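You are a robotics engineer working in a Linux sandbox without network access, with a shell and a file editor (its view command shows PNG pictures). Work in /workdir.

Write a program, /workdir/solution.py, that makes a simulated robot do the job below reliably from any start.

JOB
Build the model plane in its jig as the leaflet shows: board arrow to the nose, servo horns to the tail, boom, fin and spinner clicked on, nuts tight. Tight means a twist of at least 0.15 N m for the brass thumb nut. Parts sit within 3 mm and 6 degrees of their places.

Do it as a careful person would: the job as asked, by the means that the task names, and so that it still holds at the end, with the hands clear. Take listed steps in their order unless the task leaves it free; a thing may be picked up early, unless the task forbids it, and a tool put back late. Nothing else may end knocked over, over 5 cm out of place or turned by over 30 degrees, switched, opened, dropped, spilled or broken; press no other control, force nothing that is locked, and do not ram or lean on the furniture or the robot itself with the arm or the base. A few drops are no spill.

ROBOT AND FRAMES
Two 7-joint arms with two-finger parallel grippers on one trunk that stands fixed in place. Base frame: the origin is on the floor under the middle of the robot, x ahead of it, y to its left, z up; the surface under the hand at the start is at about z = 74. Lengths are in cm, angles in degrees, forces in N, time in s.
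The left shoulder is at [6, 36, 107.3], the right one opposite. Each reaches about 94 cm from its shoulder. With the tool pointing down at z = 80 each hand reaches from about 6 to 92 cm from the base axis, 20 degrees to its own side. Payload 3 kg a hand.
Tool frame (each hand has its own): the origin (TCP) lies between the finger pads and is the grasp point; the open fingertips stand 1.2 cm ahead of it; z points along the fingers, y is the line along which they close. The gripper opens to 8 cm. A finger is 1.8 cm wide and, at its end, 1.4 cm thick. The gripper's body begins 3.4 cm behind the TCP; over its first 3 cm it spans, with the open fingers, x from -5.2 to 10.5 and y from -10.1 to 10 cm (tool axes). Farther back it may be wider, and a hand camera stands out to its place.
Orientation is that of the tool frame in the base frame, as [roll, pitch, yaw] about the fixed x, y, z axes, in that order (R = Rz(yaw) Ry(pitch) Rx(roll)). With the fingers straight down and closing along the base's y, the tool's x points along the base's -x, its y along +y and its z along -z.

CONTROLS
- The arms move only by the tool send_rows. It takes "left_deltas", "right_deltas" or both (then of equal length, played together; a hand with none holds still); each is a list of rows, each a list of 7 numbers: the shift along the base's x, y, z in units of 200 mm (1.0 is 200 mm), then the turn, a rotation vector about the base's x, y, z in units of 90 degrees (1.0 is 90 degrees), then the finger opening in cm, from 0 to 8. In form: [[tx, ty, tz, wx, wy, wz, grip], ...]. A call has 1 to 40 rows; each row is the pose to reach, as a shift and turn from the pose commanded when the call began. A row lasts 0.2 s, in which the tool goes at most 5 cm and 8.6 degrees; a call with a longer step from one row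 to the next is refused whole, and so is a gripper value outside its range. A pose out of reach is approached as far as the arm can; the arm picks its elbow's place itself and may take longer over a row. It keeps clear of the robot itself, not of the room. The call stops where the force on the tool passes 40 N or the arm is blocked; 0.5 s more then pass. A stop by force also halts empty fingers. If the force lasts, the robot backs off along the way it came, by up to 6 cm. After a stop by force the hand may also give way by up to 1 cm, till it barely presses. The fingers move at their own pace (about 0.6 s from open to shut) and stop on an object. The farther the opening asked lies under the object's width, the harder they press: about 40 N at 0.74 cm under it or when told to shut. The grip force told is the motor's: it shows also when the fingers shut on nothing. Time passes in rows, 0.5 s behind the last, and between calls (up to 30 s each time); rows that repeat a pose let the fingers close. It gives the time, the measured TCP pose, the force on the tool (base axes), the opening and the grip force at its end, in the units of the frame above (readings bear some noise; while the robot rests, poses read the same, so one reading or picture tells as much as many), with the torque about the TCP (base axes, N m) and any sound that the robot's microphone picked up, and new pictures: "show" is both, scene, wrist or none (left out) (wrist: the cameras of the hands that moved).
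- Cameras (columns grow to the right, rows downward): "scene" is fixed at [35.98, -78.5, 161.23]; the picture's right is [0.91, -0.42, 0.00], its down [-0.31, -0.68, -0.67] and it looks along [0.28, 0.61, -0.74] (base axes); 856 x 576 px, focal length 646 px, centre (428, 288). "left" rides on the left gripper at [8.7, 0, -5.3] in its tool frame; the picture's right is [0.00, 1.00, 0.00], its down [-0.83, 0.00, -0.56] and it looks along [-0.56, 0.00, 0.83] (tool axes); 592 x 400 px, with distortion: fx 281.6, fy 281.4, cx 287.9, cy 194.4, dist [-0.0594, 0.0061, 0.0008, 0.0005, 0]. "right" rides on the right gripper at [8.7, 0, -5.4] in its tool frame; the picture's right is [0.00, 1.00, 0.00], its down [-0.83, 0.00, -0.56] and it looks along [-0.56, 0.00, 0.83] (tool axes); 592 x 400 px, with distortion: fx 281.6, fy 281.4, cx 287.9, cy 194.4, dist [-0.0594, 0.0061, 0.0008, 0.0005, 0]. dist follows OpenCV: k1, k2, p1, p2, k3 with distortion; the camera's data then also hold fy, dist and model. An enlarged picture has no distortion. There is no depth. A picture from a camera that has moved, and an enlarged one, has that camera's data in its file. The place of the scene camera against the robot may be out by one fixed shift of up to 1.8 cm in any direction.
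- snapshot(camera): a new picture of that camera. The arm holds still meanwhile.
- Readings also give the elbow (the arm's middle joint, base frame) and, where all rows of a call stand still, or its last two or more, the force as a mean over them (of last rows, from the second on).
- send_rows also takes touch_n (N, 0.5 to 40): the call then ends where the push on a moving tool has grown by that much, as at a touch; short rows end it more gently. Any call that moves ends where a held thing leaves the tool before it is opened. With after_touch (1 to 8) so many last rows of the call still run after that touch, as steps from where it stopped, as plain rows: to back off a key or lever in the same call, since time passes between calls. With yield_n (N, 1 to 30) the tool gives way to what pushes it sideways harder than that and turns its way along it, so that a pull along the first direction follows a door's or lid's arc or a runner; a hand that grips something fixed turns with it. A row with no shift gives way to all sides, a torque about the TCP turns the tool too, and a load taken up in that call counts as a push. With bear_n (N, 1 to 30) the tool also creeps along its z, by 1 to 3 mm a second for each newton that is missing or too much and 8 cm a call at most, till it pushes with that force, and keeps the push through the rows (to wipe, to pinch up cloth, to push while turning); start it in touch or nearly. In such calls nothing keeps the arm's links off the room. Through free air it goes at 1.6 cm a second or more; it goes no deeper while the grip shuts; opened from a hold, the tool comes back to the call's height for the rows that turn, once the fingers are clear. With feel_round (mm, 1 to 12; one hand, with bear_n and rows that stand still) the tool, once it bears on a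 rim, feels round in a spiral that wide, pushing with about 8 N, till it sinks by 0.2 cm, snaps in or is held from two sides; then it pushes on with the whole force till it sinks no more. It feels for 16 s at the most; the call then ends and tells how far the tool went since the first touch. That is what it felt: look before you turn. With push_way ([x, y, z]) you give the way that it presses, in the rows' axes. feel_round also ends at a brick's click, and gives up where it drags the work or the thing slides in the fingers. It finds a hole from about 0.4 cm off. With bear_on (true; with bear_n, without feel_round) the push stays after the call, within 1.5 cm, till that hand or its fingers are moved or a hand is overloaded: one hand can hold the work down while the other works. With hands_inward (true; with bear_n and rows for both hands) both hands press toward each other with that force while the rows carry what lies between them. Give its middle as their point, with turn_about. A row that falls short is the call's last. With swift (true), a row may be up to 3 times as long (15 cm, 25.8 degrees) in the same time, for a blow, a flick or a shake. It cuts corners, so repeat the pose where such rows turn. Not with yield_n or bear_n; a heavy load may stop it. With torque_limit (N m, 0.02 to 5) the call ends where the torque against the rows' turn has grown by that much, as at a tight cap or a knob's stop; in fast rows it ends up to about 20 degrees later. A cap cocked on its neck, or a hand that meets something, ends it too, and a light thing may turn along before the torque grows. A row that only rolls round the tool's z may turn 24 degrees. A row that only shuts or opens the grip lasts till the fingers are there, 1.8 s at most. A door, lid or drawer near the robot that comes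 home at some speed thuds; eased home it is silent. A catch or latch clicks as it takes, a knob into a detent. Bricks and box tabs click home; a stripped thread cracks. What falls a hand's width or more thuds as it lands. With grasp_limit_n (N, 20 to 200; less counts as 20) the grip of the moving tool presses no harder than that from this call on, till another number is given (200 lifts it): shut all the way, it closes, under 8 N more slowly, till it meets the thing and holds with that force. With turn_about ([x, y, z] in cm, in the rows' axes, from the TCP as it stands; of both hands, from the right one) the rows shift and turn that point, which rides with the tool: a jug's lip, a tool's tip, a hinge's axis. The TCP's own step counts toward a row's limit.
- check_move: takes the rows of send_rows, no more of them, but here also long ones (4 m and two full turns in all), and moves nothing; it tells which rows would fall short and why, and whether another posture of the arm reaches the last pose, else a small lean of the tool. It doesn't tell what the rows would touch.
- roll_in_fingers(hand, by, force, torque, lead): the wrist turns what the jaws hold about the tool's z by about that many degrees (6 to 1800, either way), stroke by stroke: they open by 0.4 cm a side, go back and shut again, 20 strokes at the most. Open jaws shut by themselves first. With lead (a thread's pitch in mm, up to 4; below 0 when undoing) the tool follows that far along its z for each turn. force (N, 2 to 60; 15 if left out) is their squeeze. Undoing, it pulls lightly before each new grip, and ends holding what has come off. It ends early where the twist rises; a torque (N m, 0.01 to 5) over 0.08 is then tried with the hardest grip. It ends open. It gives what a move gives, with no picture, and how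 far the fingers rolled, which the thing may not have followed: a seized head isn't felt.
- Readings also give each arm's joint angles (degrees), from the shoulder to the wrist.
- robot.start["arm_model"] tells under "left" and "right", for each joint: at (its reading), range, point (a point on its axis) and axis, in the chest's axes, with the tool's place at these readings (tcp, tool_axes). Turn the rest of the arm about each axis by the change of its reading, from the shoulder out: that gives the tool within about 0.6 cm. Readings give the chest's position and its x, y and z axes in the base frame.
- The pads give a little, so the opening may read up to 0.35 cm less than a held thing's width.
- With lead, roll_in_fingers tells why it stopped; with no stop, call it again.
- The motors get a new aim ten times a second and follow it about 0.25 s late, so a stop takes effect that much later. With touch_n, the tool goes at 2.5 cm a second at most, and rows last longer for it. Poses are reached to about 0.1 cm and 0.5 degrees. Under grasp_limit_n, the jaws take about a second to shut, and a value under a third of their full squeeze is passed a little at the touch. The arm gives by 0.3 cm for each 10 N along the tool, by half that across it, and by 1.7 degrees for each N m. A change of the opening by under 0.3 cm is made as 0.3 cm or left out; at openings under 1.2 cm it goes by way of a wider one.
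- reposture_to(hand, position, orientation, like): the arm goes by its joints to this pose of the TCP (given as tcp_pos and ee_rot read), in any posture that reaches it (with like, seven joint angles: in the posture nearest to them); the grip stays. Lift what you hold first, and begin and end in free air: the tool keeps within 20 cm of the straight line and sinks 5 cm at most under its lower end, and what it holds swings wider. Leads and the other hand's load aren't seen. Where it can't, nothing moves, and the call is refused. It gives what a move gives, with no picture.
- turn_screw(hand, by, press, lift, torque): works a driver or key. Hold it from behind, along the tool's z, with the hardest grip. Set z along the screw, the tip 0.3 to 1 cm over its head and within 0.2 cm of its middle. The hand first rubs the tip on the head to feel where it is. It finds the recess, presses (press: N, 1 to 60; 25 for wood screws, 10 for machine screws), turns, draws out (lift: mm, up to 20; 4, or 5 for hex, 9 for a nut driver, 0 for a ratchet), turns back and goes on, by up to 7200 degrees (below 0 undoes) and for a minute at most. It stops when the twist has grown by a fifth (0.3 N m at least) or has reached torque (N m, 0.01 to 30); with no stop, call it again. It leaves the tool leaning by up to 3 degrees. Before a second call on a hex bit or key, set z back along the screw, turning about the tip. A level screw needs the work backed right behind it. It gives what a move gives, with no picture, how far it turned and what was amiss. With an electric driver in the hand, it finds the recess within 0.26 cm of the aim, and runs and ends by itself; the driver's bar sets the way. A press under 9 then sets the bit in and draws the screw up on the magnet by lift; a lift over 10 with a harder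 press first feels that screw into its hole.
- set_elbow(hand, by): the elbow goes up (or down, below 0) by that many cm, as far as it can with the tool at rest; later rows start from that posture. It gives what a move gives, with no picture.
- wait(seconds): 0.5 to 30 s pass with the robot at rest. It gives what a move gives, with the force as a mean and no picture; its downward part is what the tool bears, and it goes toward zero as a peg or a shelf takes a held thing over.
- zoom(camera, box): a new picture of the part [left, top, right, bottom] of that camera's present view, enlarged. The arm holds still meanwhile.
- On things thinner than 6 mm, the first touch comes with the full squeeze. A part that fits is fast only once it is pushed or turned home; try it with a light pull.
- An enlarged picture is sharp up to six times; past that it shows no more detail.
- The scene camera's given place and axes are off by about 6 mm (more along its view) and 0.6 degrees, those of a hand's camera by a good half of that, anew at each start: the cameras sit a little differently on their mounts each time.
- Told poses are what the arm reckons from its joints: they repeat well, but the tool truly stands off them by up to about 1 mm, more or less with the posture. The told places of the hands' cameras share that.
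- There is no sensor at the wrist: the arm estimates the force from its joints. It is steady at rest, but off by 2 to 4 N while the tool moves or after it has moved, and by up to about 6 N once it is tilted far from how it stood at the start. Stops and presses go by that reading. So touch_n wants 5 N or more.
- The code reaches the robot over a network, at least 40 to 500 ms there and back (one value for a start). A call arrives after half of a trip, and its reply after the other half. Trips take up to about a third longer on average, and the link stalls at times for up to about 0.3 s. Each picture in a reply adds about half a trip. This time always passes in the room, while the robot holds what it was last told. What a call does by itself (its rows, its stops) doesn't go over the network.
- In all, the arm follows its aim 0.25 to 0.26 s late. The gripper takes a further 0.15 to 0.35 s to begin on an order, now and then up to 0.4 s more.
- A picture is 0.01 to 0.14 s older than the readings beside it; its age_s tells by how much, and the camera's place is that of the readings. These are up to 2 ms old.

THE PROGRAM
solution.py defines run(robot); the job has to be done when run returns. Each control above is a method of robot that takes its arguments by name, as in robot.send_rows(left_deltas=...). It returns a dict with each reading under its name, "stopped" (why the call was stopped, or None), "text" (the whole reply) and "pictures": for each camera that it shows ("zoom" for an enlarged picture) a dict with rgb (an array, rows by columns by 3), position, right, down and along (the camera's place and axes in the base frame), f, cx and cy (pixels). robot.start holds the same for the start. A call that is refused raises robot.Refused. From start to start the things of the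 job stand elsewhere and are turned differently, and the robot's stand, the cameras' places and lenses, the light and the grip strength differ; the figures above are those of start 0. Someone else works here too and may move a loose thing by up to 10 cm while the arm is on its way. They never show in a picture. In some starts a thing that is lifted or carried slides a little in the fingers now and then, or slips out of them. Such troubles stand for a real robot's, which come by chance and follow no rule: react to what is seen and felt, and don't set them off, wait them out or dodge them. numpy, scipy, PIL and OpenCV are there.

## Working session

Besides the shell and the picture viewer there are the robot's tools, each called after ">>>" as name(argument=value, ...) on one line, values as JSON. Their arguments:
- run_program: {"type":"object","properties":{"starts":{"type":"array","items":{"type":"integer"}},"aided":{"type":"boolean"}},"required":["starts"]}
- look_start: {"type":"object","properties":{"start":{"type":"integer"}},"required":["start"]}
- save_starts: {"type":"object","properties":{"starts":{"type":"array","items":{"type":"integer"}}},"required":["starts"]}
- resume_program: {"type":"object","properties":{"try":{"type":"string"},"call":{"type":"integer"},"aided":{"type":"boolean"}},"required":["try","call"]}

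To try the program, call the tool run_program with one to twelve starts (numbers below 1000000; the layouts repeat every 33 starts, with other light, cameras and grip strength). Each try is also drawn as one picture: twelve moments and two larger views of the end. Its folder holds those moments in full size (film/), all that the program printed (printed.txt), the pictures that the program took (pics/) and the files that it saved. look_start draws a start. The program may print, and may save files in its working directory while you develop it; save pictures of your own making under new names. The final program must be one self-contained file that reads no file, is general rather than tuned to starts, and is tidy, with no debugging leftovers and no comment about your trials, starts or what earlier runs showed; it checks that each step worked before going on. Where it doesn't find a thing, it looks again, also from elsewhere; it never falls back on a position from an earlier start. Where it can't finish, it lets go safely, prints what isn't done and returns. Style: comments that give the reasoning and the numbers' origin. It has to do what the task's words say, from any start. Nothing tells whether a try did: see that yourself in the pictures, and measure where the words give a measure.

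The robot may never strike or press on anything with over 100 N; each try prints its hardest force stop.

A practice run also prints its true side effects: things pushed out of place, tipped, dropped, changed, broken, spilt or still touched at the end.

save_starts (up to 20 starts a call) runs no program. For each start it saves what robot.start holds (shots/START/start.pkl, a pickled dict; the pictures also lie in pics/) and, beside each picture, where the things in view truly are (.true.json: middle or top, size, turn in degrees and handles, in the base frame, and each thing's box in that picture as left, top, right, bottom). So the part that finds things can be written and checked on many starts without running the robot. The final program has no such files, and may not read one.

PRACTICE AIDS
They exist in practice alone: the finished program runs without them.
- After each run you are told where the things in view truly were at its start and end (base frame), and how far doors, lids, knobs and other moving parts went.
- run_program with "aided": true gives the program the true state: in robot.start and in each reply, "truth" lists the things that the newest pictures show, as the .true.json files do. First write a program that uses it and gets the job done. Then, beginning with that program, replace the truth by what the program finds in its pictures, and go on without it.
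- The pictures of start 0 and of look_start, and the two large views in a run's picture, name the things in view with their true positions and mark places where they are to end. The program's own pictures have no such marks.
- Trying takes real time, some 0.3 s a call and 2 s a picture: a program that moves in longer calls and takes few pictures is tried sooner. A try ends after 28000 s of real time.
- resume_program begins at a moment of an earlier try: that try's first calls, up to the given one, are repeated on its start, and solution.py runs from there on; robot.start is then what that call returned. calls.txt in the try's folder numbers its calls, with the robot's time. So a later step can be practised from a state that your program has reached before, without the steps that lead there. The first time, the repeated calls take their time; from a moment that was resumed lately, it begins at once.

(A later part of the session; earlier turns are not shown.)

```bash
cd /workdir; grep -n -i -E "start [0-9]|trial|tries|earlier run|debug|TODO|truth|open\(|pickle|imwrite|\.save" solution.py | head -20; python -m pyflakes solution.py 2>&1 | head; cat src/j_job.py
```

```text
648:        """The best of many trial nudges, lest an edge be drawn to its neighbour."""
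736:    def agreement(self, views, trials, z):
738:        return self.tally(views, spin(Z, trials[:, 2]), np.c_[trials[:, :2], np.full(len(trials), z + self.anchor[2])])
757:        trials = np.c_[np.tile(seed[:2], (len(yaws), 1)), yaws]
758:        right, seen = self.agreement(views, trials, z)
764:        for best in trials[peaks[np.argsort(-merit[peaks])[:3]]]:
1532:        trials = np.array(list(itertools.product(range(40, 86, 2), range(-30, 41, 2), np.radians(range(-110, -69, 8)))))
1533:        right, seen = wood.agreement(views, trials, TABLE)
1534:        best = trials[np.argmax(right - 0.4 * seen)]
1619:        trials = [self.plane @ shift(x, y, 0) @ turn(Z, a)
1621:        contrast = np.zeros(len(trials))
1623:            points = np.array([apply(T, points) for T in trials])
1626:        fit = Fit(LEAFLET, trials[contrast.argmax()], pictures, (1, 1, 0.05, 0.1, 0.1, 2), 1.0, others=[(STAND, self.plane)],
2120:    def ways(self, part, obstacles, seats, tries):
2123:        for count, limit in tries:
python3.13: No module named pyflakes


# ----------------------------------------------------------------------------------------------
# The job: taking parts, setting them down or in place, and checking each of these.
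# ----------------------------------------------------------------------------------------------

# With fewer edge points than these in view, a part counts as hidden.
FEW = 40


class Job(Planner):
    def take_stock(self):
        """Finds the jig, the leaflet and the parts, and how the cameras truly sit."""
        self.plane = self.find_jig([Picture(self.robot.start["pictures"][arm.side], arm.camera, fingers(arm.tool, arm.gap))
                                    for arm in self.arms])
        # Nothing on the bench is higher than the leaflet's 25 cm, so these moves need no map.
        for x, y, z in ((46, 24, 112), (38, 26, 122), (56, 28, 116)):
            if self.plane is None:
                for arm, s in zip(self.arms, (1, -1)):
                    T = shift(x, s * y, z) @ DOWN
                    arm.swing_to(arm.chain.posture(T)[0], T)
                self.plane = self.find_jig([arm.picture() for arm in self.arms])
        if self.plane is None:
            raise Trouble("the jig wasn't found")
        pictures = []
        for round in range(3):
            pictures += self.survey(round)
            if self.calibrate(pictures):
                self.leaflet = self.find_leaflet(pictures)
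                self.locate([part for part in self.parts if part.T is None], pictures, dropped=round > 0)
                if self.leaflet is not None and all(part.T is not None for part in self.parts):
                    return
        if self.leaflet is None:
            raise Trouble("the fuselage and the leaflet didn't both show clearly")

    def views(self, arm, part, T, near):
        """Pictures of a part in the pose T: a close one round the point `near`, and a whole one if the part is large."""
        if part.shape.radius < 4:
            return [arm.picture(apply(T, part.shape.middle), part.shape.radius + 0.3)]
        return [arm.picture(near, 3.0), arm.picture()]

    def lies_free(self, part, pictures):
        """Whether the part shows clearly on the table in these pictures, and leans on nothing."""
        return self.locate([part], pictures, dropped=True) and self.settle(part, part.T, pictures, 0.3).support > 0.5 \
            and self.obstacles(part).gap(part.shape, part.T) > 0.3

    def proud(self, step, T):
        """How far out a part in the pose T stands on its pegs or in its pocket; None if it doesn't stand there."""
        seat, out = self.target(step)
        proud = (T - seat)[:3, 3] @ out
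        return proud if -0.4 < proud < step.lead - 0.3 and step.kind.same(T, shift(*proud * out) @ seat, 0.3, 8) else None

    def lies_otherwise(self, step, pictures):
        """Whether the step's part is found where a fall may have left it: in its place, on the jig or the plane,
        or where it showed only weakly on the table.  The likeliest places get a close look from three sides."""
        part, (seat, out), table = step.part, self.target(step), self.plane[2, 3]
        guesses = [] if part.T is None else [part.T]
        guesses += [shift(*cm * out) @ seat for cm in np.arange(0, step.lead + 0.5, 0.5)] + self.aloft(part, pictures)
        fits = sorted((self.settle(part, T, pictures, 0.7, True) for T in guesses), key=lambda fit: -fit.proof)
        part.T = None
        twins = [other.T for other in self.parts if other.kind is part.kind and other.T is not None]
        fits = [fit for fit in fits if fit.proof > 0.33 and not any(part.kind.same(fit.T, T, 0.6, 181) for T in twins)]
        for _ in range(3):
            if not fits:
                break
            middle = apply(fits[0].T, part.shape.middle)
            here = [fit for fit in fits if part.kind.same(fit.T, fits[0].T, 1 + part.shape.radius / 2, 181)]
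            fits, close = [fit for fit in fits if fit not in here], list(self.look_round(middle, part.shape.radius + 1))
            best = max((self.settle(part, fit.T, close, 0.6, True) for fit in here[:12]), key=lambda fit: fit.proof)
            best = self.settle(part, best.T, close, 0.3, True)
            proud, flat = self.proud(step, best.T), part.kind.settled(best.T, table)
            self.log("  aloft", part.kind.name, f"{here[0].proof:.2f} {best.proof:.2f}/{best.count}", show(inv(self.plane) @ best.T), proud, self.obstacles(part).gap(part.shape, best.T))
            if best.proof > 0.45 and (proud is not None or self.obstacles(part).gap(part.shape, best.T) > -0.4):
                if proud is not None:
                    part.T, part.pushes = shift(*proud * out) @ part.kind.nearest(seat, best.T), 1
                else:
                    part.T = flat if part.kind.same(best.T, flat, 0.3, 6) else best.T
                return True
        return False

    def search(self, step):
        """Looks for a part that isn't where it was thought to be: round where it was last, then all over the table."""
        part, pictures = step.part, []
        for picture in () if part.last_seen is None else self.look_round(np.r_[part.last_seen[:2], self.plane[2, 3]]):
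            pictures.append(picture)
            if len(pictures) > 1 and self.lies_free(part, pictures):
                return
        for round in range(4):
            if pictures and self.lies_otherwise(step, pictures):
                return
            pictures = self.survey(round) if round < 3 else []
            if pictures and self.lies_free(part, pictures):
                return
        raise Failure(f"the {part.kind.name} wasn't found")

    def sight(self, arm, part, move, T, slack):
        """The pose of a part that is about to be taken, from a close look; it was thought to be T."""
        site = move.site
        fit = self.settle(part, T, self.views(arm, part, T, apply(T, site)), slack)
        self.log("  sight", f"{fit.support:.2f}/{fit.count}", fit.moved[:3], np.degrees(fit.moved[3:]))
        if fit.count < FEW or part.pushes and fit.support < 0.45:
            # The plane is in the camera's way, or a part in its place shows edge on: what was seen before has to do.
            fit.T = T
        elif fit.support < 0.45:
            part.lose(apply(T, part.shape.middle))
            raise Trouble("it isn't where it was")
        if part.kind.round and abs(T[2, 2]) > 0.7:
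            # A round part shows no turn about its axis.
            fit.T = shift(*(apply(fit.T, site) - apply(T, site))) @ T
        part.T = part.kind.grounded(part.kind.nearest(fit.T, T), apply(T, part.shape.points)[:, 2].min())
        # The slant of a small round part is hard to see, and matters little.
        if not part.kind.same(part.T, T, 0.8 * slack, (25 if part.kind.round else 10) * slack):
            raise Trouble("it has moved a little")
        return part.T

    def close_in(self, arm, tool, behind=-Z):
        arm.go(tool @ shift(*3 * behind))
        left = np.linalg.norm(arm.feel(tool, 8, 0.4))
        if left > 0.25:
            self.touches.append(tool[:3, 3])
            raise Trouble(f"the hand touched something {left:.1f} cm early")

    def approach(self, part, move):
        """Brings the open hand to a part.  As that may be moved meanwhile, it is looked at again on the way."""
        arm = move.arm
        self.park(self.other(arm))
        self.travel(arm, *move.hover)
        arm.jaws(move.opening)
        T = self.sight(arm, part, move, move.source, 0.5)
        if isinstance(move, Push):
            T = shift(*apply(T, move.site) - apply(move.source, move.site)) @ move.source
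        if min(self.obstacles(part).hand_gaps(T @ move.hold, move.opening)) < -0.1:
            raise Trouble("it lies a little otherwise, and leaves no room for that grip")
        self.close_in(arm, T @ move.hold, move.behind)

    def take(self, part, move):
        """Grips a part, after a last look just before the jaws shut."""
        arm, site = move.arm, move.site
        self.approach(part, move)
        self.sight(arm, part, move, part.T, 0.35)
        # Cardboard buckles under the jaws' full force.  Along its chord even their least limit, 20 N, dents it,
        # which draws its holes together; jaws that are only asked for 0.35 cm less than its length press with 11 N.
        chordwise = part.kind.card and move.grip.axis == 0
        arm.shut(20 if move.grip.askew or part.kind.card else 200, move.grip.thickness - 0.35 if chordwise else 0)
        self.log("  shut", "gap %.2f of %.2f" % (arm.gap, move.grip.width), arm.reply[arm.side + "_grasp_force"])
        # The pads give by up to 0.35 cm, and a round part sinks into their grooves.
        if not (arm.holds and move.grip.thickness - 0.55 < arm.gap < move.grip.width + 0.15):
            raise Trouble(f"the jaws shut to {arm.gap:.1f} cm, not {move.grip.thickness:.1f} cm")
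        # Shutting centres the part between the pads and turns its faces square to them.
        off = apply(inv(arm.tool) @ part.T, site) - apply(inv(move.hold), site)
        part.in_hand = shift(*off * (1, 0, 1)) @ inv(move.hold)

    def check_hold(self, arm, part, pictures):
        """Measures how the part sits in the fingers, and returns whether it was in view for that.
        It can slide along the pads and turn about their normal."""
        T, others = arm.tool @ part.in_hand, self.things(part)
        firm = Fit(part.shape, T, pictures, (0.07, 0.06, 0.07, 0.7, 1.0, 0.7), 0.25, arm.tool, arm.tool[:3, 3], others)
        slid = Fit(part.shape, T, pictures, (0.5, 0.06, 0.5, 1.0, 10, 1.0), 1.0, arm.tool, arm.tool[:3, 3], others)
        fit = slid if slid.support > firm.support + 0.06 else firm
        self.log("  hold", f"{firm.support:.2f} {slid.support:.2f}/{firm.count}", firm.moved[:3], np.degrees(firm.moved[3:]), slid.moved[:3], np.degrees(slid.moved[3:]))
        if firm.count < FEW:
            return False
        if fit.support < 0.4:
            raise Trouble("it doesn't show in the fingers as it should")
        part.in_hand = inv(arm.tool) @ fit.T
        return True

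    def base_seen(self, step, pictures, part_pose):
        """How far off these pictures show what the step's part goes on: this takes out the arm's own error."""
        base, where = step.on and step.on.part, self.target(step)[0][:3, 3]
        shape, T = (base.shape, base.T) if base else (FUSELAGE, self.plane)
        others = [thing for thing in self.things(step.part, base) if thing[0] is not shape] + [(step.kind.shape, part_pose)]
        fit = Fit(shape, T, pictures, (0.12, 0.12, 0.1, *[0.7 if base else 0.2] * 3), 0.3, pivot=where, others=others)
        self.log("  base", f"{fit.support:.2f}/{fit.count}", fit.moved[:3], np.degrees(fit.moved[3:]), np.sqrt(np.diag(fit.covariance))[:3] * 10)
        return fit.T @ inv(T) if fit.support > 0.35 else np.eye(4)

    def let_go(self, arm, part, opening):
        part.T, part.in_hand = arm.tool @ part.in_hand, None
        arm.jaws(opening)
        arm.back_off(HOVER / 2)

    def set_down(self, part, move, T):
        """Sets the held part down on the table, in about the pose T."""
        arm = move.arm
        self.travel(arm, shift(0, 0, 3) @ T @ move.hold, part=part)
        self.check_hold(arm, part, self.views(arm, part, arm.tool @ part.in_hand, arm.tool[:3, 3]))
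        tool = part.kind.grounded(T @ move.hold @ part.in_hand, self.plane[2, 3] + 0.04) @ inv(part.in_hand)
        arm.go(shift(0, 0, 0.8) @ tool, 1.0)
        left = np.linalg.norm(arm.feel(tool))
        self.log("  down", left)
        if left > 0.5:
            self.touches.append(tool[:3, 3])
            raise Trouble(f"it touched something {left:.1f} cm over the table")
        self.let_go(arm, part, move.release)
        part.T = part.kind.settled(part.T, self.plane[2, 3])

    def draw_out(self, part, move):
        """Draws the held part along and lets it go.  How it lies then is left to a new look."""
        arm = move.arm
        arm.go(shift(0, 0, move.LIFT) @ arm.aim)
        arm.feel(move.goal @ inv(move.source) @ arm.aim, 8, 0.6)
        self.log("  drawn", arm.reply.get("stopped"))
        arm.feel(shift(0, 0, -move.LIFT) @ arm.aim)
        self.let_go(arm, part, move.release)
        self.park(arm)
        part.lose(apply(part.T, part.shape.middle))

    def shove(self, part, push):
        """Moves a part along, gently, with the hand that stands behind it or over it.  It is left to a new look."""
        arm = push.arm
        push.engage()
        self.log("  engaged", arm.tool[:3, 3], arm.force, arm.gap)
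        start = arm.aim
        arm.feel(push.goal @ inv(push.source) @ start, 12 if push.SINK else 8, 0.6)
        self.log("  pushed", arm.reply.get("stopped"), arm.force, arm.gap)
        part.T = arm.aim @ inv(start) @ part.T
        try:
            arm.go(shift(*push.off) @ arm.aim, 0.4)
            arm.jaws(push.opening)
            arm.back_off(HOVER / 2, push.behind)
            self.park(arm)
        finally:
            part.lose(apply(part.T, part.shape.middle))

    def push_in(self, arm, tool, out, searching):
        """Pushes against `out`, if need be feeling round for the holes; returns how far the hand then is from `tool`."""
        arm.bear(-out, 12, **({"feel_round": 3} if searching else {}))
        self.log("  on", "left %.2f" % ((arm.tool - tool)[:3, 3] @ out), apply(inv(tool), arm.tool[:3, 3]), arm.force, arm.clicked, said(arm))
        return (arm.tool - tool)[:3, 3] @ out

    def insert(self, step, move):
        """Brings the held part onto its pegs or into its pocket, aiming by pictures that show both."""
        arm, part = move.arm, step.part
        seat, out = self.target(step)
        self.travel(arm, *move.above, part=part)
        for _ in range(3):
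            pictures = self.views(arm, part, arm.tool @ part.in_hand, arm.tool[:3, 3])
            pictures += [arm.picture(seat[:3, 3] + step.lead / 2 * out, 4.5)] if len(pictures) < 2 else []
            if not self.check_hold(arm, part, pictures):
                # The propeller's blade can stand between camera and spinner; from farther out it doesn't.
                self.travel(arm, shift(*6 * out) @ move.above[0], part=part)
                self.check_hold(arm, part, self.views(arm, part, arm.tool @ part.in_hand, arm.tool[:3, 3]))
                self.travel(arm, *move.above, part=part)
            goal = self.base_seen(step, pictures, arm.tool @ part.in_hand) @ move.goal
            tool, way = goal @ inv(part.in_hand), np.linalg.norm(move.put.out) - 1
            arm.go(shift(*(way + 0.4) * out) @ tool, 0.4)
            left = -arm.feel(tool) @ out
            self.log("  in", "left %.2f of %.2f" % (left, way), arm.force, (arm.reply["stopped"] or "")[:60], arm.clicked)
            if left > 0.15 and step.fix != "thread":
                # It stands on the tips of its pegs, or only rubs on them.
                left = self.push_in(arm, tool, out, left > way - 0.45)
                if 1.4 < left < way - 0.45:
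                    # A wing meets its second peg 2.9 cm after the first.
                    left = self.push_in(arm, tool, out, True)
            # A nut sinks 0.4 cm over the stud's tip before it meets the thread.
            if left < way - (0.25 if step.fix == "thread" else 0.45):
                return
            arm.go(shift(*(way + 1) * out) @ tool, 0.5)
        raise Trouble("it doesn't go in")

    def press(self, arm, step):
        """Pushes the held part home; one that has to click, harder each time till it does."""
        if arm.opening and step.fix == "click":
            arm.shut(20)
        for newtons in (14, 22, 30) if step.fix == "click" else (8,):
            arm.bear(-self.target(step)[1], newtons)
            self.log("  press", newtons, arm.tool[:3, 3], arm.force, said(arm))
            if arm.clicked:
                break

    def tighten(self, arm):
        """Runs a nut down its 1 mm thread.  0.25 N m leaves room for the wrist's error over the 0.15 asked for."""
        for _ in range(6):
            reply = arm.call("roll_in_fingers", hand=arm.side, by=1800, force=15, torque=0.25, lead=1.0)
            arm.aim, arm.opening, arm.grasp = arm.tool, arm.gap, None
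            self.log("  roll", arm.tool[:3, 3], arm.gap, said(arm))
            if reply["stopped"]:
                return "torque asked" in reply["stopped"]
        return False

    def check_seat(self, arm, step, fast):
        """Looks at the part in its place, and returns how far out it stands along its way in.
        One that was heard or felt to be `fast` is there even if it shows badly."""
        part, (seat, out) = step.part, self.target(step)
        axes = pose(np.c_[unit(np.cross(self.plane[:3, 1], out)), self.plane[:3, 1], out], (0, 0, 0))
        felt = (part.T - seat)[:3, 3] @ out
        for back in (0, 6):
            if back:
                self.travel(arm, shift(*back * out) @ arm.aim)
            pictures = self.views(arm, part, part.T, seat[:3, 3])
            pictures += [arm.picture(seat[:3, 3], 4.5)] if len(pictures) < 2 else []
            drift = self.base_seen(step, pictures, part.T)
            home, others = drift @ part.kind.nearest(seat, part.T), [(shape, drift @ T) for shape, T in self.things(part)]
            # What stopped short in the hand may still stand there, or may have dropped home since.
            fits = {cm: Fit(part.shape, shift(*cm * out) @ home, pictures, (0.06, 0.06, 0.4, 1.5, 1.5, 1.5), 0.7, axes,
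                            home[:3, 3] + cm * out, others) for cm in ((0, felt) if felt > 0.9 and not fast else (0,))}
            start, fit = max(fits.items(), key=lambda item: item[1].support)
            if fit.count >= FEW:
                break
        self.log("  seat", f"{fit.support:.2f}/{fit.count}", fit.moved[:3] + start * Z, np.degrees(fit.moved[3:]))
        if fit.support < 0.4 and not fast:
            part.lose(seat[:3, 3])
            raise Trouble("it doesn't show in its place")
        # Pegs and pockets leave less slant than a picture from above can tell.
        moved = fit.moved * (1, 1, 1, 0, 0, 1) * (fit.support >= 0.4)
        part.T = inv(drift) @ fit.frame @ nudge(moved) @ inv(fit.frame) @ shift(*start * out) @ home
        return start + moved[2]

    def mount(self, step, move):
        """Puts the held part in its place, or pushes it on there, and checks that it is home and fast."""
        arm, part = move.arm, step.part
        arm.clicked = False
        if not part.pushes:
            self.insert(step, move)
        if step.fix == "thread":
            fast = self.tighten(arm)
        else:
            if part.pushes or (step.fix == "click" or step.level) and not move.put.short:
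                self.press(arm, step)
            fast = arm.clicked and step.fix == "click"
        part.pushes += 1
        self.let_go(arm, part, move.release)
        proud = self.check_seat(arm, step, fast)
        # The task allows 0.3 cm; a picture tells the depth to about 0.1.
        if fast and proud > 0.4:
            raise Failure(f"the {part.kind.name} is stuck {proud:.1f} cm short of its place")
        part.mounted = fast or step.fix is None and proud < 0.22

    def carry_out(self, part, move):
        """Makes a move and returns whether it went well.  If not, it gets to a state that the job can go on from."""
        self.log(part.kind.name, "mount" if move.put.step else type(move).__name__.lower(), describe(move))
        try:
            if isinstance(move, Push):
                self.approach(part, move)
                self.shove(part, move)
            else:
                self.take(part, move)
                if move.put.step:
                    self.mount(move.put.step, move)
                elif isinstance(move, Drag):
                    self.draw_out(part, move)
                else:
                    self.set_down(part, move, move.goal)
            part.earlier.append(move.source)
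            self.checkpoint()
            return True
        except Trouble as trouble:
            print(f"{part.kind.name}: {trouble}")
            self.log("  TROUBLE", trouble)
            self.failed.append(move)
            self.recover(part, move)
            self.checkpoint()
            return False

    def make_room(self, step, waiting, room):
        """Moves a neighbour of the step's part away, if that helps; returns whether it does."""
        blocker = self.blocker(step, waiting, room)
        if blocker:
            self.log(step.kind.name, "blocked by", blocker.kind.name)
            self.advance(blocker, False, (*waiting, step))
        return bool(blocker)

    def free(self, step, waiting):
        """Does something for a part that the hand can't get at: moves a neighbour away, or else draws the part along
        under a fingertip or pushes it with very little room.  Returns whether there was a way."""
        part = step.part
        if self.make_room(step, waiting, 0.2):
            return True
        # A round part on its side rolls out from under a fingertip after a cm or so: that is the last resort.
        push = not part.rolls and self.push(part, 0.2, Wipe) or self.push(part, 0.1)
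        if not push and self.make_room(step, waiting, 0.1):
            return True
        push = push or self.push(part, 0.1, Wipe)
        if push:
            self.carry_out(part, push)
        return bool(push)

    def find_lost(self):
        """Looks for the parts whose poses are unknown.  After a touch where all should be free, the loose parts
        round there are checked first, as one of them may have been moved."""
        while self.touches:
            pictures = list(self.look_round(np.r_[self.touches.pop()[:2], self.plane[2, 3]]))
            for part in [part for part in self.parts if part.T is not None and not (part.mounted or part.pushes)]:
                fit = self.settle(part, part.T, pictures, 0.4)
                self.log("  review", part.kind.name, f"{fit.support:.2f}/{fit.count}", fit.moved[:3])
                if fit.count >= FEW and (fit.support < 0.45 or not part.kind.same(fit.T, part.T, 0.3, 25)):
                    part.lose(apply(part.T, part.shape.middle))
        for step in self.steps:
            if step.part.T is None:
                self.search(step)

    def attempt(self, step, mounting, waiting):
        """Does the next thing toward what `advance` is to do, and returns whether that is done."""
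        part = step.part
        self.find_lost()
        if not (mounting or waiting or self.endangered(step)):
            return True
        # What doesn't go home when it is pushed on twice is lifted out and put in anew.
        move = 0 < part.pushes < (5 if step.level else 3) and self.second_grip(step)
        if not move:
            if part.pushes and step.level:
                raise Failure(f"the {part.kind.name} doesn't go home on its shaft")
            part.pushes = 0
            move = mounting and self.plan(step) or self.clearing(step)
        if move:
            return self.carry_out(part, move) and bool(part.mounted or waiting)
        # Pushes are searched for at random, so a second search may find what the first one missed.
        if not any(self.free(step, waiting) for _ in range(2)):
            raise Failure(f"the {part.kind.name} lies where no hand can take it")
        return False

    def advance(self, step, mounting, waiting=()):
        """Mounts the step's part or, ahead of its turn, sees to it that it can be mounted then.
        If other steps are `waiting` for the room that the part takes up, it only goes out of their way."""
        for _ in range(24):
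            try:
                if self.attempt(step, mounting, waiting):
                    return
            except Trouble as trouble:
                print(f"{step.kind.name}: {trouble}")
                self.log("  TROUBLE outside", trouble)
        raise Failure(f"the {step.kind.name} gave trouble time after time")

    def lay_down(self, arm):
        """Lowers whatever the hand may hold till it touches something, and lets it go."""
        if arm.holds:
            arm.feel(shift(0, 0, TABLE + 1.3 - arm.aim[2, 3]) @ arm.aim, 6, 0.4)
            arm.jaws(arm.gap + 0.7)
            arm.back_off(HOVER / 2)

    def recover(self, part, move):
        """After a trouble the hand draws back.  A part that it still holds goes back to the table by feel alone,
        and is looked for anew like one that has slipped out."""
        arm, T, table = move.arm, move.source, self.plane[2, 3]
        if part.in_hand is None:
            arm.jaws(arm.opening if arm.grasp is None else move.opening)
            if np.linalg.norm((arm.tool - T @ move.hold)[:3, 3]) < HOVER - 1:
                arm.feel(move.hover[0], 12, 0.8)
            return
        try:
            if apply(T, part.shape.points)[:, 2].min() > table + 0.3:
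                spot = self.spots(part, self.obstacles(part))[0]
                T = part.kind.grounded(shift(*spot - apply(T, part.shape.middle)) @ T, table)
            if arm.holds:
                self.travel(arm, shift(0, 0, 6) @ T @ move.hold, part=part)
        finally:
            part.lose(arm.tool[:3, 3])
            self.lay_down(arm)

    def straighten(self, step):
        """Mounting the spinner can turn the propeller, which the leaflet shows upright.  If it has, the jaws close
        loosely round the upper blade, which is 1.6 cm wide at their tips, and swing it back."""
        part, seat = step.part, step.kind.nearest(self.target(step)[0], step.part.T)
        hub, back, part.mounted = apply(seat, part.shape.middle), shift(0, 0, -HOVER), False
        arm, tool = min(((arm, pose(self.plane @ S @ DOWN, hub + 5.8 * Z)) for arm in self.arms for S in spins(2)),
                        key=lambda choice: sum(choice[0].chain.posture(choice[1] @ up)[1] for up in (np.eye(4), back)))
        self.park(self.other(arm))
        self.travel(arm, tool @ back)
        arm.jaws(5)
        for swings in range(4):
            pictures, others = self.views(arm, part, seat, hub + 2 * Z), self.things(part)
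            fit = max((Fit(part.shape, seat @ turn(Z, angle), pictures, (0.1, 0.1, 0.15, 1, 1, 4), 0.4, seat, hub, others)
                       for angle in range(-56, 57, 8)), key=lambda fit: fit.proof)
            angle = np.degrees(rotvec(inv(seat) @ fit.T)[2])
            self.log("  propeller turned by %.1f" % angle, f"{fit.support:.2f}/{fit.count}", arm.side, arm.tool[:3, 0])
            if fit.support < 0.4:
                raise Failure("the propeller doesn't show upright")
            # The task allows 6 degrees; a picture tells the angle to about one.
            part.T, part.mounted = seat @ turn(Z, angle), abs(angle) < 5
            if abs(angle) < 3 or swings == 3:
                return
            # The hand leans with the blade by 25 degrees at most; a blade that slants more needs a wider gap.
            leaning = np.clip(angle, -25, 25)
            start = pose(seat @ turn(Z, leaning) @ inv(seat) @ tool, apply(part.T @ inv(seat), tool[:3, 3]))
            self.travel(arm, start @ back)
            self.close_in(arm, start)
            arm.jaws(1.75 + abs(angle - leaning) / 20)
            arm.feel(tool)
            arm.jaws(5)
            arm.back_off(HOVER)

    def build(self):
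        for k, step in enumerate(self.steps):
            # From the boom on, the plane overhangs the table: first clear away what would be caught under it.
            for later in self.steps[k + 1:] if step.kind is BOOM and not step.part.mounted else ():
                self.advance(later, False)
                self.checkpoint()
            if not step.part.mounted:
                self.advance(step, True)
        self.straighten(self.steps[-2])

    def finish(self):
        """Lets go of what is still held, takes the hands clear and tells what isn't done."""
        for arm in self.arms if self.plane is not None else ():
            try:
                self.lay_down(arm)
                self.park(arm)
            except Trouble as trouble:
                print(f"The {arm.side} hand isn't clear: {trouble}")
        left = [step.kind.name for step in self.steps if not step.part.mounted]
        print(f"Not mounted: {', '.join(left)}." if left else "The plane is built.")

    def checkpoint(self):
        pass
```

```bash
cd /workdir; sed -n 1,300p src/i_plan.py
```

```text
# ----------------------------------------------------------------------------------------------
# Choosing arm and grip for a part, and the stops on the table that it may need on its way.
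# ----------------------------------------------------------------------------------------------

# From this far back along the tool the camera sees a part at 37 degrees to the fingers.
HOVER = 6.5


def lean(R):
    """The cost of tool axes: fingers straight down are best, and the line that they close along should be level."""
    down = np.degrees(np.arccos(np.clip(-R[..., 2, 2], -1, 1)))
    tilt = np.degrees(np.arcsin(np.minimum(np.abs(R[..., 2, 1]), 1)))
    return np.where((down < 92) & (tilt < 22), (down / 55) ** 2 + (tilt / 15) ** 2, np.inf)


class Stance:
    """An arm's way to stand at a part in the pose T: the margins' costs over a grip's shifts, and all other cost."""

    def __init__(self, T, crowding, cost):
        self.T, self.crowding, self.cost = T, crowding, cost


class Station:
    """Where a part is taken or left: any of some poses, which it leaves or enters by the shift `out`.
    That of a `step` is its seat, or lies `short` of it."""

    def __init__(self, bench, poses, obstacles, margins, out=3 * Z, step=None, short=0.0):
        self.bench, self.poses, self.obstacles, self.margins = bench, np.array(poses), obstacles, margins
        self.out, self.step, self.short, self.known = out, step, short, {}
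        self.upright = step is not None and step.fix == "thread"
        middle = self.poses[:, :3, 3].mean(0)
        self.points = obstacles.points[np.sum((obstacles.points - middle) ** 2, 1) < 34 ** 2]
        self.arms = [arm for arm in bench.arms if np.linalg.norm((middle - arm.chain.shoulder)[:2]) < 104]

    def leans(self, grip):
        costs = lean(self.poses @ grip.T)
        return np.where(costs < 1e-3, costs, np.inf) if self.upright else costs

    def stances(self, grip, arm):
        """The few best ways for that arm to stand here with that grip."""
        if grip not in self.known:
            self.known[grip] = [Stance(T, grip.crowding(T, self.points, self.bench.plane[2, 3], self.margins)
                                       + np.where(self.upright * grip.sideways, np.inf, 0)[:, None], cost)
                                for T, cost in zip(self.poses, self.leans(grip)) if cost < np.inf]
        if (grip, arm) not in self.known:
            found = []
            for stance in self.known[grip]:
                costs = grip.costs + stance.crowding
                tool = stance.T @ grip.at(costs.argmin())
                if costs.min() < np.inf and np.linalg.norm((tool[:3, 3] - arm.chain.shoulder)[:2]) < 90 \
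                        and self.obstacles.walled(apply(tool, PALM.points)) > 0.3:
                    q, strain = arm.chain.posture(tool)
                    if strain < 8 and self.obstacles.arm_gap(arm, q) > -0.5:
                        found.append((costs.min(), Stance(stance.T, stance.crowding, stance.cost + 0.4 * strain)))
            self.known[grip, arm] = [stance for _, stance in sorted(found, key=lambda f: f[0] + f[1].cost)[:5]]
        return self.known[grip, arm]

    def margin(self, cost):
        return next(margin for margin in self.margins if margin.cost == cost)


class Move:
    """One arm carries a part from `source` to `goal`, with the tool at `hold` in the part's frame.
    The empty hand comes from `behind` and leaves that way, in the tool's axes."""

    behind = -Z

    def __init__(self, arm, grip, take, taken, put, left):
        costs = grip.costs + taken.crowding + left.crowding
        index = costs.argmin()
        self.cost = costs.flat[index] + taken.cost + left.cost
        if self.cost < np.inf:
            self.arm, self.grip, self.hold, self.source, self.goal = arm, grip, grip.at(index), taken.T, left.T
            self.take, self.put, self.shape, self.site = take, put, grip.shape, grip.T[:3, 3]
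            self.opening = min(grip.width + 2 * take.margin(taken.crowding.flat[index]).pads, 8)
            self.release = min(grip.width + 2 * put.margin(left.crowding.flat[index]).pads, 8)

    def __lt__(self, other):
        return self.cost < other.cost

    def follow(self, T, q, shifted, reserve=7):
        """The pose and posture after a straight shift, or None if the arm can't follow it all the way."""
        for s in np.linspace(0, 1, 5):
            here, last = shift(*s * shifted) @ T, q
            q = None if last is None else self.arm.chain.posture(here, last, reserve)[0]
            if q is None or np.abs(q - last).max() > 30 or self.take.obstacles.arm_gap(self.arm, q) < -0.6:
                return None
        return here, q

    def comes_and_goes(self, bench, taking, leaving):
        """Whether the empty hand gets to the part, by way of its `hover`, and away from it afterwards.
        What has gone wrong twice isn't tried a third time."""
        arm, parked = self.arm, (self.arm.parking, self.arm.parked)
        tried = [move.source @ move.hold for move in bench.failed if move.arm is arm and move.shape is self.shape]
        if sum(np.linalg.norm((T - taking[0])[:3, 3]) < 2 and angle_between(T, taking[0]) < 15 for T in tried) > 1 \
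                or min(self.take.obstacles.hand_gaps(taking[0], self.opening)) < 0:
            return False
        self.hover, back = (self.follow(T, q, cm * T[:3, :3] @ self.behind, 2)
                            for (T, q), cm in ((taking, HOVER), (leaving, HOVER / 2)))
        return bool(self.hover and back
                    and bench.route(arm, parked, self.hover, self.take.obstacles.beside(self.shape, self.source), 8)
                    and bench.route(arm, back, parked, self.put.obstacles.beside(self.shape, self.goal), self.release))

    def works(self, bench):
        """Follows the whole move through, and keeps the pose and posture `above` its goal."""
        taking, leaving = ((T, self.arm.chain.posture(T)[0]) for T in (self.source @ self.hold, self.goal @ self.hold))
        self.above = self.follow(*leaving, self.put.out)
        return bool(self.above and self.comes_and_goes(bench, taking, leaving) and bench.route(
            self.arm, taking, self.above, self.take.obstacles, self.grip.width, (self.shape, inv(self.hold))))

    def swept(self):
        """The poses that the tool and the part go through near where the part lies."""
        return [self.source @ self.hold @ shift(*cm * self.behind) for cm in np.linspace(0, HOVER, 5)], [self.source]


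class Drag(Move):
    """A move that draws a part along just over the table.  The jaws may stand askew, and then turn it as they shut."""

    LIFT = 0.25

    def __init__(self, arm, grip, take, taken):
        super().__init__(arm, grip, take, taken, take, taken)
        tool, site = self.source @ self.hold, apply(self.source, grip.T[:3, 3])
        across = self.source[:3, grip.axis] * np.sign(grip.T[grip.axis, 1])
        self.turned = shift(*site) @ turn(Z, np.degrees(swing(Z, across, tool[:3, 1]))) @ shift(*-site) @ self.source

    def swept(self):
        way = (self.goal - self.source)[:3, 3]
        shifts = [shift(*s * way + self.LIFT * Z) for s in np.linspace(0, 1, 2 + int(np.linalg.norm(way)))]
        return ([S @ self.source @ self.hold for S in shifts] + super().swept()[0],
                [S @ T for S in shifts for T in (self.source, self.turned)])

    def works(self, bench):
        obstacles, (tools, poses) = self.take.obstacles, self.swept()
        if any(obstacles.gap(self.shape, T) < (0.1 if k > 3 else -0.1) for k, T in enumerate(poses)) \
                or any(np.any(np.less(obstacles.hand_gaps(T, self.opening), (0.1, 0.4))) for T in tools[1:]):
            return False
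        taking = self.source @ self.hold, self.arm.chain.posture(self.source @ self.hold)[0]
        leaving = self.follow(*taking, (self.goal - self.source)[:3, 3])
        return bool(leaving) and self.comes_and_goes(bench, taking, leaving)


class Push(Drag):
    """A finger pushes a part along the table with one of its four sides.  With the jaws open, most of the gripper's
    body stands to one side of that finger, so this works in corners where no grip does.

    The `numbers` are the tool's yaw, pitch and roll, the finger's place along the tool's y, the length of the push,
    how the hand comes in (0 along its fingers, 1 from straight above), and how high the tip stays over the table
    and how far beside the part's middle.  Each has a range and a stride."""

    LOW, HIGH, STRIDE = np.array([(-180, 180, 150), (-35, 52, 90), (-30, 30, 60), (-4, 4, 16), (2.5, 17, 30),
                                  (0, 1.3, 5), (0.2, 1.0, 1.6), (-0.4, 0.4, 2.4)]).T
    SINK, GUESSES = 0, 1000

    def __init__(self, arm, part, take, side, numbers):
        self.arm, self.shape, self.source, self.take, self.put = arm, part.shape, part.T, take, take
        self.side, self.numbers, self.site = side, numbers, part.shape.middle
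        yaw, pitch, roll, offset, length, steep, *more = numbers
        R = turn(Z, yaw) @ turn(X, roll) @ turn(Y, pitch) @ DOWN
        self.opening = self.release = 2 * abs(offset)
        self.behind = unit(steep * R[2, :3] - (1 - steep) * Z)
        self.cost = (pitch / 50) ** 2 + (roll / 30) ** 2 + length / 12
        tips = [apply(T, shape.cloud) for shape, T in fingers(R, self.opening)[::1 if offset > 0 else -1]]
        self.hold = inv(part.T) @ pose(R, self.place(part, R, tips, *more))
        self.goal = shift(*length * self.way) @ part.T

    def place(self, part, R, tips, lift, beside):
        """Where the TCP starts.  This also settles the `way` that the part goes, the way `off` it at the end,
        and by how much the finger's `overlap` with the part is more than enough."""
        facing = apply(R, self.side)
        self.way = unit(facing * (1, 1, 0))
        # Coordinates along the push, across it and up from what the part lies on, under its middle.
        frame = pose(np.c_[self.way, np.cross(Z, self.way), Z], np.r_[apply(part.T, self.site)[:2], part.level])
        body, tip = apply(inv(frame) @ part.T, part.shape.cloud), tips[0] @ frame[:3, :3]
        body = body[np.abs(body[:, 1]) < 1]
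        z, lowest, top = lift - np.min(tips, (0, 1))[2], tip[:, 2].min(), body[:, 2].max(initial=0)
        face = tip[tip[:, 2] < lowest + np.clip(top - lowest - z, 0.3, 1.5)]
        x, y, self.off = body[:, 0].min(initial=0) - 0.45 - face[:, 0].max(), beside - face[:, 1].mean(), -0.4 * self.way
        # A part that is only caught by its upper third rolls aside, and a side that slants may tip it or ride up on it.
        self.overlap = 0.65 * top + 0.15 - z - tip[np.abs(tip[:, 1] + y) < 0.25, 2].min(initial=9)
        self.cost += (facing[2] / 0.45) ** 2 + lift + abs(beside)
        return apply(frame, (x, y, z))

    def margins(self, empty, full):
        """The room to spare at places along the way, among obstacles without the part and with it."""
        start, way = self.source @ self.hold, (self.goal - self.source)[:3, 3]
        yield self.overlap
        # The places on the way in, along and out lie 0.5 cm apart, lest a corner be missed between them.
        back = start[:3, :3] @ self.behind
        along = [(s * way - self.SINK * Z, empty) for s in np.linspace(0, 1, 2 + int(2 * np.linalg.norm(way)))]
        places = [(cm * back, full) for cm in np.arange(HOVER, 0, -0.5)] + along[:-1] \
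            + [(way + cm * back, empty) for cm in np.arange(0.5, 4, 0.5)]
        # Most pushes don't fit, and a few places far apart show that soonest.
        spread = (places[k::7] for k in (3, 0, 5, 1, 4, 2, 6))
        for shifted, obstacles in itertools.chain([(0 * way, full), along[-1]], *spread):
            yield self.arm.chain.slack(shift(*shifted) @ start) + 0.1
            yield min(np.add(obstacles.hand_gaps(shift(*shifted) @ start, self.opening), (0.1, -0.1)))
        # Far out, the wrist comes down over the fuselage.
        for shifted, _ in (along[0], along[-1]):
            q = self.arm.chain.posture(shift(*shifted) @ start, reserve=2)[0]
            yield 0 if q is None else (empty.arm_gap(self.arm, q) + 1) / 4

    def swept(self):
        way = (self.goal - self.source)[:3, 3]
        poses = [shift(*s * way) @ self.source for s in np.linspace(0, 1, 2 + int(2 * np.linalg.norm(way)))]
        return [T @ self.hold for T in poses] + Move.swept(self)[0], poses

    def works(self, bench):
        start, way = self.source @ self.hold, (self.goal - self.source)[:3, 3]
        taking = start, self.arm.chain.posture(start, reserve=2)[0]
        leaving = self.follow(*taking, way, 2)
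        return bool(leaving) and self.comes_and_goes(bench, taking, leaving)

    def engage(self):
        """What the hand does before it sets off."""


class Wipe(Push):
    """Where no finger gets behind a part, a fingertip bears on its top and draws it along.
    The last of the `numbers` is the angle from the `side` to that way."""

    LOW, HIGH, STRIDE = np.array([(-180, 180, 150), (-50, 55, 100), (-45, 45, 90), (-4, 4, 16), (2.5, 17, 30),
                                  (0, 1.3, 5), (-50, 50, 150)]).T
    SINK = 0.7

    def place(self, part, R, tips, angle):
        self.way, self.off = apply(turn(Z, angle), self.side), self.SINK * Z
        body, middle = apply(part.T, part.shape.cloud), apply(part.T, self.site)
        top = body[np.linalg.norm((body - middle)[:, :2], axis=1) < 0.7, 2].max(initial=part.level)
        # The tip's end, an edge or a corner of it comes down on the part; the other finger has to stay off the table.
        lowest, other = np.min(tips, 1)[:, 2]
        self.overlap = top - part.level + other - lowest - 0.2
        return np.r_[(middle - tips[0][tips[0][:, 2] < lowest + 0.12].mean(0))[:2], top + self.SINK - lowest]

    def engage(self):
        self.arm.feel(shift(0, 0, -self.SINK - 0.3) @ self.arm.aim)
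        self.arm.bear(-Z, 5)


class Nip(Push):
    """A round part on its side swerves when it is pushed, so the jaws rather take it by its two ends and draw it along.
    The last of the `numbers` are the angle from the `side` to that way, and where its nose comes to lie on the pad."""

    LOW, HIGH, STRIDE = np.array([(-180, 180, 100), (-35, 52, 90), (-20, 20, 50), (0.9, 2.4, 4), (2.5, 17, 30),
                                  (0, 1.3, 5), (-50, 50, 150), (-0.5, 0.5, 2.4), (0, 0.85, 2.4)]).T
    # Only a fifth of all yaws suit it.
    GUESSES = 5000

    def place(self, part, R, tips, angle, sideways, deeper):
        self.way, self.off = apply(turn(Z, angle), self.side), 0 * Z
        length, along = part.shape.size[2], R[:3, 1] @ part.T[:3, 2]
        tcp = apply(part.T, length * Z) - apply(R, (sideways, along * length / 2, deeper))
        # The range for `deeper` keeps the nose's tip under the pad, or it would duck out.  Rubber pads hold it
        # without slipping while they stand less than 20 degrees askew.
        self.overlap = min(tcp[2] + np.min(tips, (0, 1))[2] - part.level + 0.1, (self.opening - length) / 2 - 0.15,
                           (21 - np.degrees(np.arccos(min(abs(along), 1)))) / 15)
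        self.cost += abs(sideways) + abs(deeper - 0.3)
        return tcp

    def engage(self):
        self.arm.rows([self.arm.aim] * 2, 0, grasp_limit_n=20)


class Places:
    """How awkward it would be to take a part that was shifted over the table, and how far it can slide each way."""

    def __init__(self, bench, part):
        self.bench, self.middle, things = bench, apply(part.T, part.shape.middle), bench.obstacles(part)
        self.outline = apply(part.T, part.shape.cloud)[::5, :2]
        things.around(self.middle, 32 + part.shape.radius)
        # The gripper's body comes down to 4 cm over the table and reaches 10.3 cm to each side.
        self.tall, self.every = (np.unique(np.round(2 * things.points[things.points[:, 2] > part.level + z, :2]), axis=0) / 2
                                 for z in (3.7, 0.15))
        self.every, least = cKDTree(self.every), min(things.gap(part.shape, part.T) - 0.03, 0.1)
        self.free = [next((cm - 0.5 for cm in np.arange(0.5, 18, 0.5) if not bench.on_table(self.middle + cm * way)
                           or things.gap(part.shape, shift(*cm * way) @ part.T) < least), 18)
                     for way in ring(0, 0, 0, 1, 72)]
        self.part, self.things, self.raised = part, things, part.level > bench.plane[2, 3] + 5
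        self.cramped = cache(self.cramped)
        self.here = self.cost(np.zeros(3))

    def cramped(self, x, y):
        """How much room the open fingers lack round the part after that shift, at their best yaw."""
        tcp, opening = np.r_[self.middle[:2] + (x, y), self.part.level + 1.7], np.median(self.part.shape.size) + 0.8
        return 0.5 - max(min(self.things.hand_gaps(pose(self.bench.plane @ S @ DOWN, tcp), opening)) for S in spins(24)[:12])

    def cost(self, way):
        if self.raised:
            # In the tray, tall things stand all round; what counts there is whether the fingers fit between them.
            return 8 * self.cramped(*np.round(4 * way[:2]) / 4)
        reach = min(np.linalg.norm((self.middle + way - arm.chain.shoulder)[:2]) for arm in self.bench.arms)
        (x, y), narrow = (self.tall - (self.middle + way)[:2]).T, np.zeros(6)
        # How far tall things reach into a circle of 12 cm, along each of six lines through its middle.
        np.maximum.at(narrow, (np.degrees(np.arctan2(y, x)) // 30 % 6).astype(int), 12 - np.hypot(x, y))
        return narrow.max() / 4 + narrow.mean() / 2 + max(reach - 75, 0) / 2 + max(35 - reach, 0) \
            + max(3 - self.every.query(self.outline + way[:2], distance_upper_bound=3)[0].min(), 0) / 2

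    def blocked(self, way, veer=0):
```

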